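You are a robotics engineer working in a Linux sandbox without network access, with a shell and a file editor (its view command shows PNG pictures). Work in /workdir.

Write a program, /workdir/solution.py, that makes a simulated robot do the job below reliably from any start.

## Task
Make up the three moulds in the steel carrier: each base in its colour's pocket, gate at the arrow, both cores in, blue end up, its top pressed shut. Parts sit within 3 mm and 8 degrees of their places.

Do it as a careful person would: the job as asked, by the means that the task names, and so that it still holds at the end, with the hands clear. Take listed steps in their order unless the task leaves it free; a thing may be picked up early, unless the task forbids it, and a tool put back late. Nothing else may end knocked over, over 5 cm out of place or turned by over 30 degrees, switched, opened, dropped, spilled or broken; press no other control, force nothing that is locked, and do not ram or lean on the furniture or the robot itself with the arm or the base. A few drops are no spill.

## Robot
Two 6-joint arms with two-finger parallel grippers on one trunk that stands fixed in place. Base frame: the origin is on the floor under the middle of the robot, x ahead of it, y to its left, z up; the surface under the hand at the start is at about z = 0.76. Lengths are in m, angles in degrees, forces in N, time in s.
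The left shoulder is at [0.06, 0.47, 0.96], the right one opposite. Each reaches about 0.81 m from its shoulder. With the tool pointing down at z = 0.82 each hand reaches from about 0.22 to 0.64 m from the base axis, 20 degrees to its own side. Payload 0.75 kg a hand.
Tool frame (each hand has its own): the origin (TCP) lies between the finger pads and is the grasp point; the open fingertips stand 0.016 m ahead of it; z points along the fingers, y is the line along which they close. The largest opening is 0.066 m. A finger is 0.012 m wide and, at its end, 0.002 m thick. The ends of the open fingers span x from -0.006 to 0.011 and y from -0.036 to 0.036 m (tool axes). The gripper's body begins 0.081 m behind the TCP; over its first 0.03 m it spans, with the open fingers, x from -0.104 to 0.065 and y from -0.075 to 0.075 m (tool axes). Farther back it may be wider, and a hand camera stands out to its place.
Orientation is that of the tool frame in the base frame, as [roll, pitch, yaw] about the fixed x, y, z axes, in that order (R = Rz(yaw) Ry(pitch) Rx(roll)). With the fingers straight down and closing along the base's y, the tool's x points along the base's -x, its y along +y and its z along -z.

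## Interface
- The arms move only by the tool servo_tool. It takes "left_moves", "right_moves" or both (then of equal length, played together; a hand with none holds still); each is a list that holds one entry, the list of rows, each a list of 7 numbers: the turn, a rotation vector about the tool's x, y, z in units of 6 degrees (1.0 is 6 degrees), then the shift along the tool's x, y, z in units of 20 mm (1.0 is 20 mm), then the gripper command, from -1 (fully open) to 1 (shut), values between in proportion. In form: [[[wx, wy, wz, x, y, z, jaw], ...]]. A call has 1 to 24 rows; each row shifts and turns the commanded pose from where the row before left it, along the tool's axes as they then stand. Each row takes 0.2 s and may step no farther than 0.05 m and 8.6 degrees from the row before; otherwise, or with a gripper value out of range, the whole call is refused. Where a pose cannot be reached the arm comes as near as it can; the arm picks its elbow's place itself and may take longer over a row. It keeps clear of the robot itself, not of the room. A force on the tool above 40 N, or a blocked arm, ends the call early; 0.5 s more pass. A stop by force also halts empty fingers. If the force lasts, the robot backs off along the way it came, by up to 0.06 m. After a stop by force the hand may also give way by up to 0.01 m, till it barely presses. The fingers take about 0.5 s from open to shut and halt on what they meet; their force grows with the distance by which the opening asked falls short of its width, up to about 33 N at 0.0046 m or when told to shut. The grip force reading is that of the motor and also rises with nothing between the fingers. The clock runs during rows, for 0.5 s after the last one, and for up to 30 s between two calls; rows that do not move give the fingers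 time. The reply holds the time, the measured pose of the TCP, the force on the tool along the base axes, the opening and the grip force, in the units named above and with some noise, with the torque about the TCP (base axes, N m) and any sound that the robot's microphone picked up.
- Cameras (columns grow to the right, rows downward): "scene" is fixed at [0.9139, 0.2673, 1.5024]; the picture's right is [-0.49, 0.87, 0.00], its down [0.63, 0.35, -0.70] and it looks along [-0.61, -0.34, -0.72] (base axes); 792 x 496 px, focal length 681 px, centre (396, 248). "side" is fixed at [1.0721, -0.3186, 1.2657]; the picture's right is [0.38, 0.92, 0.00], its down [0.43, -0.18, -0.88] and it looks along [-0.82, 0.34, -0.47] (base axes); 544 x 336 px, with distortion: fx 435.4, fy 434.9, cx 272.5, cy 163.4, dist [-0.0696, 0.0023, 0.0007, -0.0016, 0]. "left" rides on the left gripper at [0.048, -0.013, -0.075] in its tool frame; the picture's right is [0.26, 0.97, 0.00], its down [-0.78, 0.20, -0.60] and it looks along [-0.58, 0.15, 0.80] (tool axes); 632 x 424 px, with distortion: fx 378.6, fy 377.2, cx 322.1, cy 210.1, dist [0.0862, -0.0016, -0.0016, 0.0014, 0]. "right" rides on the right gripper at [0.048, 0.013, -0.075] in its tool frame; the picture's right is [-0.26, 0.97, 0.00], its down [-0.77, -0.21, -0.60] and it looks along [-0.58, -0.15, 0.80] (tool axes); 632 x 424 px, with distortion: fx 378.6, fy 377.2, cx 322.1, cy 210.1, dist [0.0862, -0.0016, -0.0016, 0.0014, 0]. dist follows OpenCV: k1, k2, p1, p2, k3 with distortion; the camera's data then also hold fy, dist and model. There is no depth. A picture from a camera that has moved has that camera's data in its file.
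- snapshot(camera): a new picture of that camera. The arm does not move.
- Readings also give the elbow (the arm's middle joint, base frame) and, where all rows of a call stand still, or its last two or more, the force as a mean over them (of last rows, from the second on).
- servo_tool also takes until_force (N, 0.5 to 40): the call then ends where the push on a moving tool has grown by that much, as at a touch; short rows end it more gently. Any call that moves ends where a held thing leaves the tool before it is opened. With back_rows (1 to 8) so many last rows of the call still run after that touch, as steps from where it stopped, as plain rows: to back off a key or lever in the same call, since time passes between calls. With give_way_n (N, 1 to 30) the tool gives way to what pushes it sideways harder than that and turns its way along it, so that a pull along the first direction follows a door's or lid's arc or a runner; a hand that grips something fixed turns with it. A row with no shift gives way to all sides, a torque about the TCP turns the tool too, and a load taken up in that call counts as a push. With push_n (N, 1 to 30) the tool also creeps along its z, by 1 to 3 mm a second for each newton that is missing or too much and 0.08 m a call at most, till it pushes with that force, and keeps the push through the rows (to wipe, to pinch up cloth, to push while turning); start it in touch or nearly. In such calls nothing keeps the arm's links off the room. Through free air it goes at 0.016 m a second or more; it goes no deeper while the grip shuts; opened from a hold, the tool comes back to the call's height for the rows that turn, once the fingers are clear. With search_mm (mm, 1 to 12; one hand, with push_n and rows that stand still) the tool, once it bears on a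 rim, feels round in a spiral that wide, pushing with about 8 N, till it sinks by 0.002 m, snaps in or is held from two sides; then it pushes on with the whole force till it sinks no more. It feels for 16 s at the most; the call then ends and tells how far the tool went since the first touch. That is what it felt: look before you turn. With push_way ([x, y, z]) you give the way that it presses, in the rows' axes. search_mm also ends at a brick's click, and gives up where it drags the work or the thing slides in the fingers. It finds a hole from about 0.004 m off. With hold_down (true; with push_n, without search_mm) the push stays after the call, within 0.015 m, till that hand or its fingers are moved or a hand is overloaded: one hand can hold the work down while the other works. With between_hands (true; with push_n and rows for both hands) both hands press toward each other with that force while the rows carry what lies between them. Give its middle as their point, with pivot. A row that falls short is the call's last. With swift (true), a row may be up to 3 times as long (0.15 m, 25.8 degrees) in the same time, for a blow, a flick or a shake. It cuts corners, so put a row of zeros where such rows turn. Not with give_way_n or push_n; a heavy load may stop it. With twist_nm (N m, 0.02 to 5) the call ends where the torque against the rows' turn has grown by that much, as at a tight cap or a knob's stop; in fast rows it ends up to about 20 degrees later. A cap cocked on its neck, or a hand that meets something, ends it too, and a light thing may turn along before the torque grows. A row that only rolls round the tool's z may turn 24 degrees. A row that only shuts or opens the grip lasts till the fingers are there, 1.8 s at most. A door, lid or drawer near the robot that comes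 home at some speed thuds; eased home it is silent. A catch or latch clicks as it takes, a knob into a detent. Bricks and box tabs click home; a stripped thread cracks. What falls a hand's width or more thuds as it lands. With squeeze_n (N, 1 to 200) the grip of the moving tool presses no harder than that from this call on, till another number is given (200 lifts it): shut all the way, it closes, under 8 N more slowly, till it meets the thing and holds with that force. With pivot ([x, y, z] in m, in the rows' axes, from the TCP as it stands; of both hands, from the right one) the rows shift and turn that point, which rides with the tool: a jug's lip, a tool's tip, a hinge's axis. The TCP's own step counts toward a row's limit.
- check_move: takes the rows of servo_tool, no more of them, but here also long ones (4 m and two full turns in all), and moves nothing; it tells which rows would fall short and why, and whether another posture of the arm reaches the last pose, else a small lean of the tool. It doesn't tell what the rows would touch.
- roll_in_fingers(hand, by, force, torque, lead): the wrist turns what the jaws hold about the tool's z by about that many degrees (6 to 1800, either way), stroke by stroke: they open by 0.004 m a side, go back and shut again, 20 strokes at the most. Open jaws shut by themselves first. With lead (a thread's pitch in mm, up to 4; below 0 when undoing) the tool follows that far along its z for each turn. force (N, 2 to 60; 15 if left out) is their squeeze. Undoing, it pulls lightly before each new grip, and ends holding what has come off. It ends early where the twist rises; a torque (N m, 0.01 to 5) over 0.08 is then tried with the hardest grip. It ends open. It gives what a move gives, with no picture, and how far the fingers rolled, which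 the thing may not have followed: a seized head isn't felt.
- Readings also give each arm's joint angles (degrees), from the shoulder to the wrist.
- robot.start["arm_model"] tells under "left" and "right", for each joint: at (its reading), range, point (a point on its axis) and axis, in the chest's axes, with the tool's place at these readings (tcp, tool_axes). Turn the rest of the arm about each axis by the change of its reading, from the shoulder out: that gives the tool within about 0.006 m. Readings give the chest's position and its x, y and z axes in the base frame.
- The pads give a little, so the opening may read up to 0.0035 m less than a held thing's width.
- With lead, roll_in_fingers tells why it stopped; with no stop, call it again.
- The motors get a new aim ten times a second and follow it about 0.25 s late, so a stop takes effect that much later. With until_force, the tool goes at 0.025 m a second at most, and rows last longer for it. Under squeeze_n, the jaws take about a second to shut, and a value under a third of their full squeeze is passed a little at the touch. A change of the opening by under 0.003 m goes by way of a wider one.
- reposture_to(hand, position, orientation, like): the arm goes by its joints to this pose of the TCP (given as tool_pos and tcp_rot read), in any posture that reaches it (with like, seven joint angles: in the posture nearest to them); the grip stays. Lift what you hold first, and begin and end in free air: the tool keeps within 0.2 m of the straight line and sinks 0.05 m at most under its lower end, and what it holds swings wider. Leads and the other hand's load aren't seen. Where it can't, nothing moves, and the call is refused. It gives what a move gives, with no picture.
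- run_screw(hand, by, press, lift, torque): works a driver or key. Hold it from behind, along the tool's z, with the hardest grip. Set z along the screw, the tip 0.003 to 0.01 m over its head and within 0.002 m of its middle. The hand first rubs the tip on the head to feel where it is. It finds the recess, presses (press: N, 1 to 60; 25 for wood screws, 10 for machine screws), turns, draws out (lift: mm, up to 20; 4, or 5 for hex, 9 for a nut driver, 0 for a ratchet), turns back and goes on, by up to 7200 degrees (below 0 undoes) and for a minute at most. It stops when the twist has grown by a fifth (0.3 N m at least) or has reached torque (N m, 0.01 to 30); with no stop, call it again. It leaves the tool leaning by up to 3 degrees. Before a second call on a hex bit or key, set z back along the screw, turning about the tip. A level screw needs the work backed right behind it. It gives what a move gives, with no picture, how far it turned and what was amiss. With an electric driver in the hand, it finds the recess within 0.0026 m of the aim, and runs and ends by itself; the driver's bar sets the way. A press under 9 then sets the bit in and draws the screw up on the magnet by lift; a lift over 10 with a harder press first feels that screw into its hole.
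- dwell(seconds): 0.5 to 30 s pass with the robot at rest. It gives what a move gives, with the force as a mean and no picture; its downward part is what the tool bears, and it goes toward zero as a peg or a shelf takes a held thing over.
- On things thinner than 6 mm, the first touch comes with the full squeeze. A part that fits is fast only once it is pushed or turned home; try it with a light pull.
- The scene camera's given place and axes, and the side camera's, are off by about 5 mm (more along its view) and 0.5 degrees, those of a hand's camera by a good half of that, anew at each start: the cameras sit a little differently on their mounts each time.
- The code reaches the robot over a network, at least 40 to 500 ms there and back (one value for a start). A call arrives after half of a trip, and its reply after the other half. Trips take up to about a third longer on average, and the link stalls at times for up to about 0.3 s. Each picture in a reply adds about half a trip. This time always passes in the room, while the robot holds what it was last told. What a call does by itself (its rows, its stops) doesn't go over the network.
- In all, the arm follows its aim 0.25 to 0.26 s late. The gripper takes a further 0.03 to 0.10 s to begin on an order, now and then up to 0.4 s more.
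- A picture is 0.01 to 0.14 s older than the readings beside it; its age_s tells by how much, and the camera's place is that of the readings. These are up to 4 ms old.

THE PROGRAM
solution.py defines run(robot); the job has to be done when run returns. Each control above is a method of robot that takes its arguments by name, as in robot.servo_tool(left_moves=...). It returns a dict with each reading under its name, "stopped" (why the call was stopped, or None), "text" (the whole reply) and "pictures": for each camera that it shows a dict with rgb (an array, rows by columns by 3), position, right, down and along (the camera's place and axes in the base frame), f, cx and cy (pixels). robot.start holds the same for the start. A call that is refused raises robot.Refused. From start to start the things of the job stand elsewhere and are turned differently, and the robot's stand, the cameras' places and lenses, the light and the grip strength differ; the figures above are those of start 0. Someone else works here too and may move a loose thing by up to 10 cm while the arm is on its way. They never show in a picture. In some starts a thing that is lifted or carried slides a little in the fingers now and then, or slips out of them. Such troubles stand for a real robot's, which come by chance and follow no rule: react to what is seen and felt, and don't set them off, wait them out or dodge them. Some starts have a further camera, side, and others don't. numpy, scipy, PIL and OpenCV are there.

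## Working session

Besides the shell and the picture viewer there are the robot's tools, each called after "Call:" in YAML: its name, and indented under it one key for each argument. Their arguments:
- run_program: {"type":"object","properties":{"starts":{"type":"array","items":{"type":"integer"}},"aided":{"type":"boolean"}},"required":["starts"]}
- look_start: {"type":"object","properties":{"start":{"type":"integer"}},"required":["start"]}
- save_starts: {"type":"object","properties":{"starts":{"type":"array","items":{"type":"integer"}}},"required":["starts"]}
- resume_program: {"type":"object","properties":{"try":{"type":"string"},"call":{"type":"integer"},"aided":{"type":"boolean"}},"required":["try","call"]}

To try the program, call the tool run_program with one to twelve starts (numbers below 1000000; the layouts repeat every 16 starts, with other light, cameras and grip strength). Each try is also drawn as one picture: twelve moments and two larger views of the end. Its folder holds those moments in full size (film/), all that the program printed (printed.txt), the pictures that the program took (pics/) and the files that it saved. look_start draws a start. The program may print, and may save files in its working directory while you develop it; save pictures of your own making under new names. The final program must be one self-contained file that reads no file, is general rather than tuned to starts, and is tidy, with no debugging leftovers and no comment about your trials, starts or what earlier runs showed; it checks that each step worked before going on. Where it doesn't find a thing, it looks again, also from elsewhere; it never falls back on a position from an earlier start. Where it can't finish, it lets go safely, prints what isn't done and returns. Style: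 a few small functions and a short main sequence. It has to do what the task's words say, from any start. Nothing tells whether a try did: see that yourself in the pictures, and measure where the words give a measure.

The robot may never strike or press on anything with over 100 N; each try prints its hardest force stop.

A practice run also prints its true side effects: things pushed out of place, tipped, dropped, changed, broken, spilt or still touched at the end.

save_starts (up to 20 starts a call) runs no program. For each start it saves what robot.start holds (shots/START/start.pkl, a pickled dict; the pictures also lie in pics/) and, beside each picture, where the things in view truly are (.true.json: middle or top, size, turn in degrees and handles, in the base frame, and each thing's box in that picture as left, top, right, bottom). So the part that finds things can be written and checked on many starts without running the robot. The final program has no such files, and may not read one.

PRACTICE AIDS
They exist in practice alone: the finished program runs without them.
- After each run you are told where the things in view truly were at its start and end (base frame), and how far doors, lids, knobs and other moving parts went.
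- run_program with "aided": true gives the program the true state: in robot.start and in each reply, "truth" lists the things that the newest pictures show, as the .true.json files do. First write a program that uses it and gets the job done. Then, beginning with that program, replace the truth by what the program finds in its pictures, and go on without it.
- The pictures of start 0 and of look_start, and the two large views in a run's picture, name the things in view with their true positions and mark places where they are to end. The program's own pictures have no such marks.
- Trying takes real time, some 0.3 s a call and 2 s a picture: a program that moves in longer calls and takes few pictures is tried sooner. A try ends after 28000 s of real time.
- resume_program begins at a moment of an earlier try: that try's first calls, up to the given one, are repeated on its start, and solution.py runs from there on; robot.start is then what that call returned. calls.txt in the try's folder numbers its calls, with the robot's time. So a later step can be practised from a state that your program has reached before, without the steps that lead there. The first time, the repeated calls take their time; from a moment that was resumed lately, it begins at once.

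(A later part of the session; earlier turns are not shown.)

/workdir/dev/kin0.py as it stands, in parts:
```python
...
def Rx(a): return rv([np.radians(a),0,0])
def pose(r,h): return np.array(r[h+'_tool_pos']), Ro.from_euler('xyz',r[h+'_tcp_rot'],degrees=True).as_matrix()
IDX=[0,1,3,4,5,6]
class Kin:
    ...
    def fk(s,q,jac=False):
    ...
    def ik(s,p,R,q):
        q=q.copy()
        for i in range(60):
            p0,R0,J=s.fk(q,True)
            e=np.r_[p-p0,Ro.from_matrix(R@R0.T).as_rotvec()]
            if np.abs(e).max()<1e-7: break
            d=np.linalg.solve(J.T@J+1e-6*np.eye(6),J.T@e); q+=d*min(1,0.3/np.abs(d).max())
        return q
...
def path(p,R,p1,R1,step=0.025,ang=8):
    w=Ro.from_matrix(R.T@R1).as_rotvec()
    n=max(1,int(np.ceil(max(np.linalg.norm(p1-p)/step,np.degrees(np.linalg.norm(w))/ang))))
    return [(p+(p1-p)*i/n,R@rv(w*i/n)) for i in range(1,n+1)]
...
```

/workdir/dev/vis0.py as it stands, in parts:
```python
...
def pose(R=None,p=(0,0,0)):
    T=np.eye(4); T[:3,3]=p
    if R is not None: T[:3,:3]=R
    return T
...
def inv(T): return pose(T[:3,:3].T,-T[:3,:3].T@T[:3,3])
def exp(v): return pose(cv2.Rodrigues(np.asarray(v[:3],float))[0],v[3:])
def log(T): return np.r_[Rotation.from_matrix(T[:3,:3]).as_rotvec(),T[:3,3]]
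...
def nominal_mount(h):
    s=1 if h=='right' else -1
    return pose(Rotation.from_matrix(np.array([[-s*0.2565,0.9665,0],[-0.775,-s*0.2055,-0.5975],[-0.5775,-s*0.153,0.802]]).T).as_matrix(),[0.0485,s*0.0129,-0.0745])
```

```bash
cd /workdir; cat > dev/ae.py <<'E'
import sys;sys.path.insert(0,'/workdir/dev')
from vis0 import *
import kin0,pickle
from scipy.optimize import least_squares
np.set_printoptions(precision=2,suppress=True,linewidth=200)
mounts=pickle.load(open('v/mounts.pkl','rb'))
def camT(p): return pose(Rotation.from_matrix(np.array([p['right'],p['down'],p['along']]).T).as_matrix(),p['position'])
def toolT(r,h): p,R=kin0.pose(r,h); return pose(R,p)
S=np.array([57.3]*3+[1000]*3)
for s in(10,4):
  d=pickle.load(open(f'runs/004_start{s}/data.pkl','rb')); things,cams=pickle.load(open(f'v/004_start{s}b.pkl','rb'))
  for h in('left','right'):
    k=kin0.Kin(d['start'],h); I=[i for i,p in enumerate(d['pics']) if p['cam']==h and p['tag']!='jaw']
    E=np.array([log(inv(nominal_mount(h))@inv(toolT(d['pics'][i]['read'],h))@camT(d['pics'][i]))*S for i in I]); print(s,h,'given mount',E.mean(0),E.std(0))
    Mn=nominal_mount(h)@exp(E.mean(0)/S); Q=[];TT=[];TAU=[]
    for i in I:
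        T=camT(d['pics'][i])@inv(Mn); q=k.ik(T[:3,3],T[:3,:3],np.radians(np.array(d['pics'][i]['read'][h+'_joint angles'])[kin0.IDX])); Q.append(q); TT.append(cams[i]@inv(mounts[(s,h)]))
    dq=np.degrees([k.ik(T[:3,3],T[:3,:3],q)-q for q,T in zip(Q,TT)])
    for n,(i,q,e,T) in enumerate(zip(I,Q,dq,TT)):
        p,R=k.fk(q)
        if (h=='left' and (n>=15 or n<4) and s==10) or (h=='right' and s==4): print('  ',i,np.round(np.degrees(q)),e,np.degrees(Rotation.from_matrix(T[:3,:3]@R.T).as_rotvec()),(T[:3,3]-p)*1000)
    print('  dq',dq.mean(0),dq.std(0))
E
python3 dev/ae.py
```

```text
10 left given mount [ 0.05  0.07 -0.01  0.16  0.   -0.23] [0.11 0.09 0.09 0.43 0.38 0.26]
   0 [59. 25. 88.  2. 66. 59.] [-0.44 -0.12  0.19  0.74  0.4   1.49] [0.08 0.87 2.2 ] [-0.18  2.44  0.13]
   1 [59. 25. 88. -1. 66. 60.] [-0.43 -0.09  0.19  0.75  0.16  1.51] [-0.15  0.74  2.24] [ 0.12  1.86 -0.25]
   2 [58. 25. 89.  0. 67. 60.] [-0.44 -0.06  0.13  0.7   0.22  1.5 ] [-0.08  0.7   2.21] [ 0.29  1.82 -0.1 ]
   3 [60. 24. 89. -3. 68. 61.] [-0.49 -0.08  0.18  0.83  0.16  1.38] [-0.2   0.72  2.21] [ 0.2   1.94 -0.3 ]
   15 [59. 24. 90.  2. 69. 60.] [-0.5  -0.07  0.11  0.73  0.09  1.45] [-0.16  0.6   2.24] [0.86 1.39 0.13]
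   16 [59. 24. 89. -0. 66. 58.] [-0.42 -0.15  0.22  0.74  0.18  1.53] [-0.14  0.73  2.25] [-0.01  1.95  0.1 ]
   17 [59. 24. 89. -1. 68. 58.] [-0.44 -0.11  0.15  0.72  0.22  1.53] [-0.13  0.66  2.26] [0.2  1.87 0.15]
   18 [62. 21. 87. -0. 74. 63.] [-0.43 -0.09  0.17  0.71  0.17  1.53] [-0.08  0.68  2.18] [ 0.19  1.68 -0.09]
   19 [54. 30. 88. -0. 62. 54.] [-0.42 -0.09  0.14  0.75  0.28  1.52] [-0.13  0.73  2.29] [-0.1   1.95  0.12]
   20 [ 47.  26. 103.  -0.  53.  47.] [-0.47 -0.03 -0.    0.83  0.29  1.44] [-0.24  0.63  2.43] [0.17 1.42 0.28]
   21 [57. 43. 68. -0. 69. 57.] [-0.45 -0.3   0.56  0.82 -0.09  1.43] [-0.28  0.73  2.17] [0.15 2.45 0.1 ]
   22 [ 64.  29. 102. -26.  45.  82.] [-0.47  0.06 -0.08  0.92  0.39  1.43] [-0.44  0.63  2.54] [ 0.9   2.78 -0.88]
   23 [47. 38. 66. 14. 89. 45.] [-0.4  -0.21  0.27  0.66  0.1   1.68] [0.23 0.59 2.12] [0.23 1.39 1.27]
   24 [50. 24. 99. -0. 59.  6.] [-0.46 -0.02  0.01  0.67  0.31  1.66] [-0.1   0.6   2.48] [0.41 1.73 0.19]
   25 [ 44.  23.  98.  -0.  59. -46.] [-0.51  0.03 -0.12  0.78  0.4   1.52] [-0.25  0.68  2.44] [0.48 1.56 0.3 ]
   26 [  33.   23.   97.    0.   59. -102.] [-0.5   0.12 -0.29  0.78  0.49  1.58] [-0.37  0.65  2.47] [0.64 1.26 0.39]
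   27 [ 36.  17. 109.   0.  55. -54.] [-0.63  0.1  -0.26  0.82  0.48  1.29] [-0.34  0.65  2.39] [0.99 1.56 0.49]
   28 [55. 28. 89. -0. 63. 55.] [-0.44 -0.1   0.13  0.74  0.21  1.45] [-0.18  0.68  2.22] [0.25 1.8  0.21]
   29 [ 55.  37.  72.  -0.  71. 100.] [-0.41  0.05 -0.06  0.79  0.3   1.49] [-0.18  0.78  2.16] [ 0.4   1.28 -0.16]
   30 [ 46.  37.  76.  -0.  69. 136.] [-0.43  0.35 -0.57  0.76  0.71  1.48] [-0.1   0.81  2.2 ] [ 0.9   0.86 -0.26]
   31 [ 55.  38.  72.  -0.  71. 100.] [-0.45  0.02 -0.04  0.79  0.23  1.5 ] [-0.25  0.74  2.21] [0.83 1.37 0.04]
   32 [59. 25. 88. -0. 69. 59.] [-0.45 -0.05  0.05  0.73  0.22  1.62] [-0.14  0.66  2.35] [0.46 1.45 0.17]
   33 [66. 29. 93. -0. 57. 66.] [-0.49 -0.13  0.1   0.75  0.33  1.53] [0.   0.72 2.42] [0.91 2.04 0.56]
   34 [53. 42. 75. 23. 83. 46.] [-0.43 -0.17  0.26  0.55  0.09  1.6 ] [0.62 0.51 2.03] [1.06 1.31 1.19]
   35 [ 63.  28. 100.  -0.  54.   3.] [-0.55 -0.11  0.15  0.79  0.27  1.45] [0.01 0.67 2.48] [0.85 2.32 0.23]
   36 [ 65.  32.  89. -13.  68. -48.] [-0.5  -0.07  0.18  0.64  0.13  1.74] [-0.24  0.2   2.53] [ 0.82  2.55 -0.49]
   37 [ 57.  13. 124.  -1.  44.  57.] [-0.35  0.11 -0.06  0.51  0.28  1.83] [0.1  0.45 2.55] [ 0.19  1.12 -0.44]
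   38 [ 42.  25. 107.  21.  72.  31.] [-0.39 -0.13 -0.06  0.52  0.32  1.63] [0.54 0.41 2.07] [0.78 0.03 1.83]
   39 [ 52.  10. 129.   0.  42.  -8.] [-0.65 -0.01  0.    0.73  0.31  1.44] [-0.06  0.56  2.63] [0.74 1.87 0.1 ]
   40 [ 57.  14. 121. -17.  53. -52.] [-0.76 -0.02  0.    0.76  0.14  1.39] [-0.37  0.19  2.66] [ 1.12  2.5  -0.24]
  dq [-0.46 -0.06  0.08  0.72  0.24  1.52] [0.07 0.11 0.18 0.09 0.13 0.1 ]
10 right given mount [ 0.03  0.18 -0.08  0.17 -0.16  0.34] [0.07 0.08 0.14 0.31 0.41 0.4 ]
  dq [-1.26 -1.02  1.06  4.38 -1.   -0.72] [0.23 0.18 0.35 1.03 0.32 1.17]
4 left given mount [ 0.08 -0.01  0.01  0.45  0.26 -0.02] [0.13 0.11 0.11 0.51 0.48 0.35]
  dq [ 0.75 -0.13  0.45 -1.69 -0.96 -1.91] [0.04 0.08 0.13 0.07 0.11 0.09]
4 right given mount [ 0.02  0.04 -0.03  0.17  0.38  0.46] [0.18 0.08 0.06 0.58 0.48 0.23]
   47 [41. 31. 91.  0. 58. 40.] [ 1.13 -1.13  2.41 -0.7  -4.65  5.52] [ 1.9  -2.82 -4.01] [-1.91  7.75 -1.3 ]
   48 [ 37.  20. 117.   7.  24. -15.] [ 1.5  -0.9   1.85 -2.14 -4.39  6.9 ] [ 2.41 -2.11 -3.68] [-1.9   7.33  3.09]
   49 [ 35.  30.  93.   0.  57. -55.] [ 1.18 -1.22  2.53 -0.86 -4.62  5.58] [ 1.53 -3.   -3.9 ] [-1.74  7.39 -1.03]
   50 [50. 45. 64.  0. 71. 50.] [ 1.15 -1.3   2.94 -0.89 -5.07  5.39] [ 2.26 -2.67 -3.92] [-2.96  8.98 -1.99]
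   51 [49. 30. 99. -3. 32.  6.] [ 1.38 -0.68  1.6  -1.75 -4.1   6.39] [ 3.25 -1.39 -3.3 ] [-4.34 10.06  2.62]
   52 [ 46.  42.  70.   0.  68. -45.] [ 1.25 -1.29  2.83 -0.96 -4.79  5.64] [ 1.89 -2.77 -3.99] [-3.25  8.78 -1.61]
   53 [ 49.  24. 107.   0.  50.  49.] [ 1.55 -0.6   1.47 -0.97 -4.2   6.1 ] [ 2.14 -2.67 -3.88] [-2.6   9.96 -1.49]
   54 [ 47.  13. 132.  -3.  16.   5.] [ 2.11 -0.49  1.15 -4.57 -3.79  9.91] [ 3.27 -1.32 -3.21] [-4.46 11.13  3.1 ]
   55 [ 43.  20. 111.  -0.  48. -47.] [ 1.59 -0.77  1.71 -1.01 -4.19  6.08] [ 1.91 -2.72 -3.78] [-2.46  9.18 -1.14]
  dq [ 1.43 -0.93  2.05 -1.54 -4.42  6.39] [0.29 0.29 0.6  1.16 0.37 1.32]
```

```bash
cd /workdir; cat > dev/ae2.py <<'E'
import sys;sys.path.insert(0,'/workdir/dev')
from vis0 import *
import kin0,pickle
from scipy.optimize import least_squares
np.set_printoptions(precision=2,suppress=True,linewidth=200)
mounts=pickle.load(open('v/mounts.pkl','rb'))
def camT(p): return pose(Rotation.from_matrix(np.array([p['right'],p['down'],p['along']]).T).as_matrix(),p['position'])
def toolT(r,h): p,R=kin0.pose(r,h); return pose(R,p)
S=np.array([57.3]*3+[1000]*3)
for s in(10,4):
  d=pickle.load(open(f'runs/004_start{s}/data.pkl','rb')); things,cams=pickle.load(open(f'v/004_start{s}b.pkl','rb'))
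  for h in('left','right'):
    k=kin0.Kin(d['start'],h); I=[i for i,p in enumerate(d['pics']) if p['cam']==h and p['tag']!='jaw']
    Mn=nominal_mount(h); Q=[];TT=[];TAU=[];TR=[]
    for i in I:
        T=camT(d['pics'][i])@inv(Mn); q=k.ik(T[:3,3],T[:3,:3],np.radians(np.array(d['pics'][i]['read'][h+'_joint angles'])[kin0.IDX])); Q.append(q); TT.append(cams[i]@inv(mounts[(s,h)]))
        p,R,J=k.fk(q,True); c=p-0.13*R[:,2]; Jc=J[:3]+np.cross(J[3:].T,c-p).T; TAU.append(-Jc[2]/np.array([1,.5,.3,.1,.1,.1]))
    def res(x,use):
        x=x*use; out=[]
        for q,T,tau in zip(Q,TT,TAU):
            p,R=k.fk(q+np.radians(x[:6]+x[12:18]*tau)); Tp=exp(x[18:24]/S)@pose(R,p)@exp(x[6:12]/S)
            out.append(np.r_[Rotation.from_matrix(T[:3,:3]@Tp[:3,:3].T).as_rotvec(),T[:3,3]-Tp[:3,3]]*S)
        return np.array(out)
    for name,u in [('joint',[1,0,0,0]),('tool',[0,1,0,0]),('tool+base',[0,1,0,1]),('j+t',[1,1,0,0]),('j+t+c',[1,1,1,0]),('all',[1,1,1,1])]:
        use=np.repeat(u,6)
        r=least_squares(lambda x:np.r_[(res(x,use)/([.1]*3+[.25]*3)).ravel(),x/np.repeat([2,3,1,1],6)],np.zeros(24))
        print(s,h,name,np.sqrt((res(r.x,use)**2).mean(0)),r.x[use>0] if name!='all' else '')
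E
python3 dev/ae2.py
```

```text
10 left joint [0.08 0.1  0.08 0.44 0.36 0.3 ] [-0.45 -0.02  0.05  0.71  0.2   1.49]
10 left tool [0.33 0.36 0.15 0.72 1.06 0.49] [ 0.21  0.44 -2.24 -0.19  1.19  0.05]
10 left tool+base [0.18 0.15 0.15 0.48 0.5  0.58] [ 0.09  0.1  -2.15  0.44 -0.   -0.14 -0.1   0.46  0.1  -5.77 -0.6   2.47]
10 left j+t [0.07 0.09 0.07 0.37 0.33 0.29] [-0.49  0.06 -0.09  0.75  0.32  0.44  0.04 -0.1  -1.    0.34  0.2   0.04]
10 left j+t+c [0.07 0.08 0.07 0.34 0.34 0.28] [-0.49 -0.04 -0.23  0.74  0.41  0.44  0.05 -0.08 -1.    0.39  0.1   0.63 -0.    0.05  0.12  0.65  0.31  0.01]
10 left all [0.07 0.07 0.07 0.3  0.27 0.27] 
10 right joint [0.16 0.22 0.12 1.01 0.7  0.47] [-1.14 -1.02  0.96  3.67 -0.88  0.24]
10 right tool [1.35 1.3  0.7  2.18 1.48 0.69] [-1.59 -0.73  4.06  0.91 -0.47 -3.52]
10 right tool+base [0.89 0.74 0.57 1.96 1.72 0.93] [ -0.43  -0.3    4.46   0.39  -0.51  -3.18   1.39   0.55   0.56 -10.42  16.34   8.36]
10 right j+t [0.12 0.21 0.11 0.85 0.52 0.48] [-1.08 -0.86  0.73  3.53 -0.77  0.13 -0.16 -0.08  0.29  1.02 -0.31 -0.35]
10 right j+t+c [0.11 0.24 0.11 0.34 0.4  0.42] [-1.08 -0.59 -0.25  3.53 -0.99  0.12 -0.17 -0.    0.28  0.93 -0.21 -0.57  0.   -0.43  1.53  0.63  0.23  0.  ]
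10 right all [0.08 0.17 0.09 0.23 0.22 0.3 ] 
4 left joint [0.08 0.09 0.05 0.27 0.23 0.24] [ 0.79 -0.09  0.42 -1.71 -0.99 -1.85]
4 left tool [0.78 0.69 0.24 0.66 1.07 0.65] [-0.63 -1.18  3.41 -0.29 -0.99  1.23]
4 left tool+base [0.39 0.25 0.22 0.73 0.74 0.9 ] [-0.17 -0.54  3.16 -0.33 -0.13  0.29  0.45 -0.91 -0.26 12.99  7.19 -7.95]
4 left j+t [0.07 0.06 0.05 0.23 0.18 0.23] [ 0.74 -0.1   0.36 -1.65 -0.86 -0.59 -0.02 -0.12  1.33  0.06 -0.22  0.32]
4 left j+t+c [0.06 0.06 0.04 0.23 0.17 0.23] [ 0.75 -0.08  0.36 -1.66 -0.85 -0.59 -0.01 -0.12  1.33  0.06 -0.22  0.37  0.   -0.03 -0.   -0.17  0.3   0.  ]
4 left all [0.05 0.05 0.04 0.17 0.15 0.16] 
4 right joint [0.2  0.22 0.1  0.76 2.12 0.44] [ 1.32 -0.85  1.87 -1.03 -4.18  5.82]
4 right tool [1.54 1.49 0.24 4.47 3.43 1.51] [ 0.32 -2.59  3.83 -3.03  6.81  0.33]
4 right tool+base [0.88 0.88 0.18 1.43 1.44 2.73] [-0.02 -1.37  4.39 -0.34  0.65  2.36  0.65 -1.46  0.5  16.27 13.87 -5.2 ]
4 right j+t [0.23 0.14 0.08 0.55 1.87 0.8 ] [ 1.19 -1.06  1.71 -0.89 -3.75  1.72  0.11 -0.16  3.87  0.6   0.98  2.17]
4 right j+t+c [0.25 0.15 0.08 0.81 1.14 0.3 ] [ 1.2  -1.02 -0.02 -0.92 -4.11  1.73  0.1   0.03  3.9   0.52  0.95  2.66  0.   -0.34  2.55  0.22  0.26  0.  ]
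4 right all [0.06 0.06 0.07 0.16 0.14 0.14] 
```

```bash
cd /workdir; cat > dev/kin1.py <<'E'
import numpy as np, pickle
from scipy.spatial.transform import Rotation
from vis0 import pose,inv,exp,log,apply
def rx(a): c,s=np.cos(a),np.sin(a); return np.array([[1,0,0],[0,c,-s],[0,s,c]])
def ry(a): c,s=np.cos(a),np.sin(a); return np.array([[c,0,s],[0,1,0],[-s,0,c]])
def rz(a): c,s=np.cos(a),np.sin(a); return np.array([[c,-s,0],[s,c,0],[0,0,1]])
DOWN=np.diag([-1.,1,-1]); R0=ry(-np.pi/2)@DOWN
class Kin:
    def __init__(s,start,h):
        m=start['arm_model'][h]; P=np.array(m['point']); s.sh=P[1]+start['chest position']
        s.L=np.linalg.norm([P[3]-P[1],P[5]-P[3],m['tcp']-P[5]],axis=1)
    def fk(s,q):
        A=rz(q[0])@ry(q[1]); B=A@ry(q[2]); C=B@rx(q[3])@ry(q[4])@rx(q[5])
        return pose(C@R0,s.sh+s.L@[A[:,0],B[:,0],C[:,0]])
    def ik(s,T):
        v=T[:3,3]-s.L[2]*T[:3,2]-s.sh; a,b=s.L[:2]
        bend=np.arccos(np.clip((v@v-a*a-b*b)/(2*a*b),-1,1))
        q=[np.arctan2(v[1],v[0]),-np.arctan2(v[2],np.hypot(v[0],v[1]))-np.arctan2(b*np.sin(bend),a+b*np.cos(bend)),bend]
        W=(rz(q[0])@ry(q[1]+q[2])).T@T[:3,:3]@R0.T
        return np.array(q+[np.arctan2(W[1,0],-W[2,0]),np.arccos(np.clip(W[0,0],-1,1)),np.arctan2(W[0,1],W[0,2])])
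def toolT(r,h): return pose(Rotation.from_euler('xyz',r[h+'_tcp_rot'],degrees=True).as_matrix(),r[h+'_tool_pos'])
E
cat > solution.py <<'E'
import sys; sys.path.insert(0,'/workdir/dev')
from kin1 import *
np.set_printoptions(precision=2,suppress=True,linewidth=200)
def run(robot):
    H=('left','right'); K={h:Kin(robot.start,h) for h in H}; cmd={h:toolT(robot.start,h) for h in H}; LOG=[]
    for h in H: print(K[h].L,K[h].sh,np.degrees(K[h].ik(cmd[h])),robot.start[h+'_joint angles'])
    def play(Q,tag,**kw):
        a={}
        for h in H:
            rows=[]
            for q in Q[h]:
                T=K[h].fk(q); rows.append([float(x) for x in log(inv(cmd[h])@T)/([np.radians(6)]*3+[.02]*3)]+[-1]); cmd[h]=T
            a[h+'_moves']=[rows]
        r=robot.servo_tool(**a,**kw); LOG.append((tag,Q,{k:v for k,v in r.items() if k not in('text','truth')})); return {h:K[h].ik(toolT(r,h)) for h in H}
    d=np.radians([0.2,0.85,0.33,0.25,0.32,0.22]); rng=np.random.default_rng(0)
    for h,y in(('left',1),('right',-1)):
        T=pose(DOWN,[0.4,0.2*y,0.93]); r=robot.reposture_to(hand=h,position=[0.4,0.2*y,0.93],orientation=[180,0,180]); cmd[h]=T; print(r['clock'],r[h+'_tool_pos'],r[h+'_tcp_rot'])
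    for k,(x,y) in enumerate([(0.42,0.13),(0.36,0.25),(0.46,0.15)]):
      for mode in ['none','ff','d1','d1.5','d2.2','d3','s1.5','s2']:
        def tg(z,j=0): return {h:K[h].ik(pose(DOWN,np.array([x,y*s,z])+j*rng.normal(0,.012,3))) for h,s in zip(H,(1,-1))}
        top=tg(0.91,1); qa=play({h:np.linspace(K[h].ik(cmd[h]),top[h],6)[1:] for h in H},'away'); g=tg(0.88); Q={}
        for h in H:
            if mode=='none': Q[h]=np.linspace(qa[h],g[h],5)[1:]
            elif mode=='ff': Q[h]=np.linspace(qa[h],g[h],5)[[1,2,3,4,4]]+d*np.sign(g[h]-qa[h])
            elif mode[0]=='d': Q[h]=np.r_[np.linspace(qa[h],g[h],3)[1:],g[h]+np.outer(float(mode[1:])*np.linspace(1,0.5,8)*(-1)**np.arange(8),d*[1,1,-1,1,1,1]),[g[h]]]
            else: Q[h]=np.r_[np.linspace(qa[h],g[h],3)[1:],g[h]+np.outer(float(mode[1:])*np.repeat(np.linspace(1,0.5,6)*(-1)**np.arange(6),2),d*[1,1,-1,1,1,1]),[g[h]]]
        qa=play(Q,mode)
        for h in H: print(k,mode,h,np.degrees(qa[h]-g[h]),(K[h].fk(qa[h])-K[h].fk(g[h]))[:3,3]*1000)
    pickle.dump(LOG,open('log.pkl','wb'))
E
```

```text
(no output)
```

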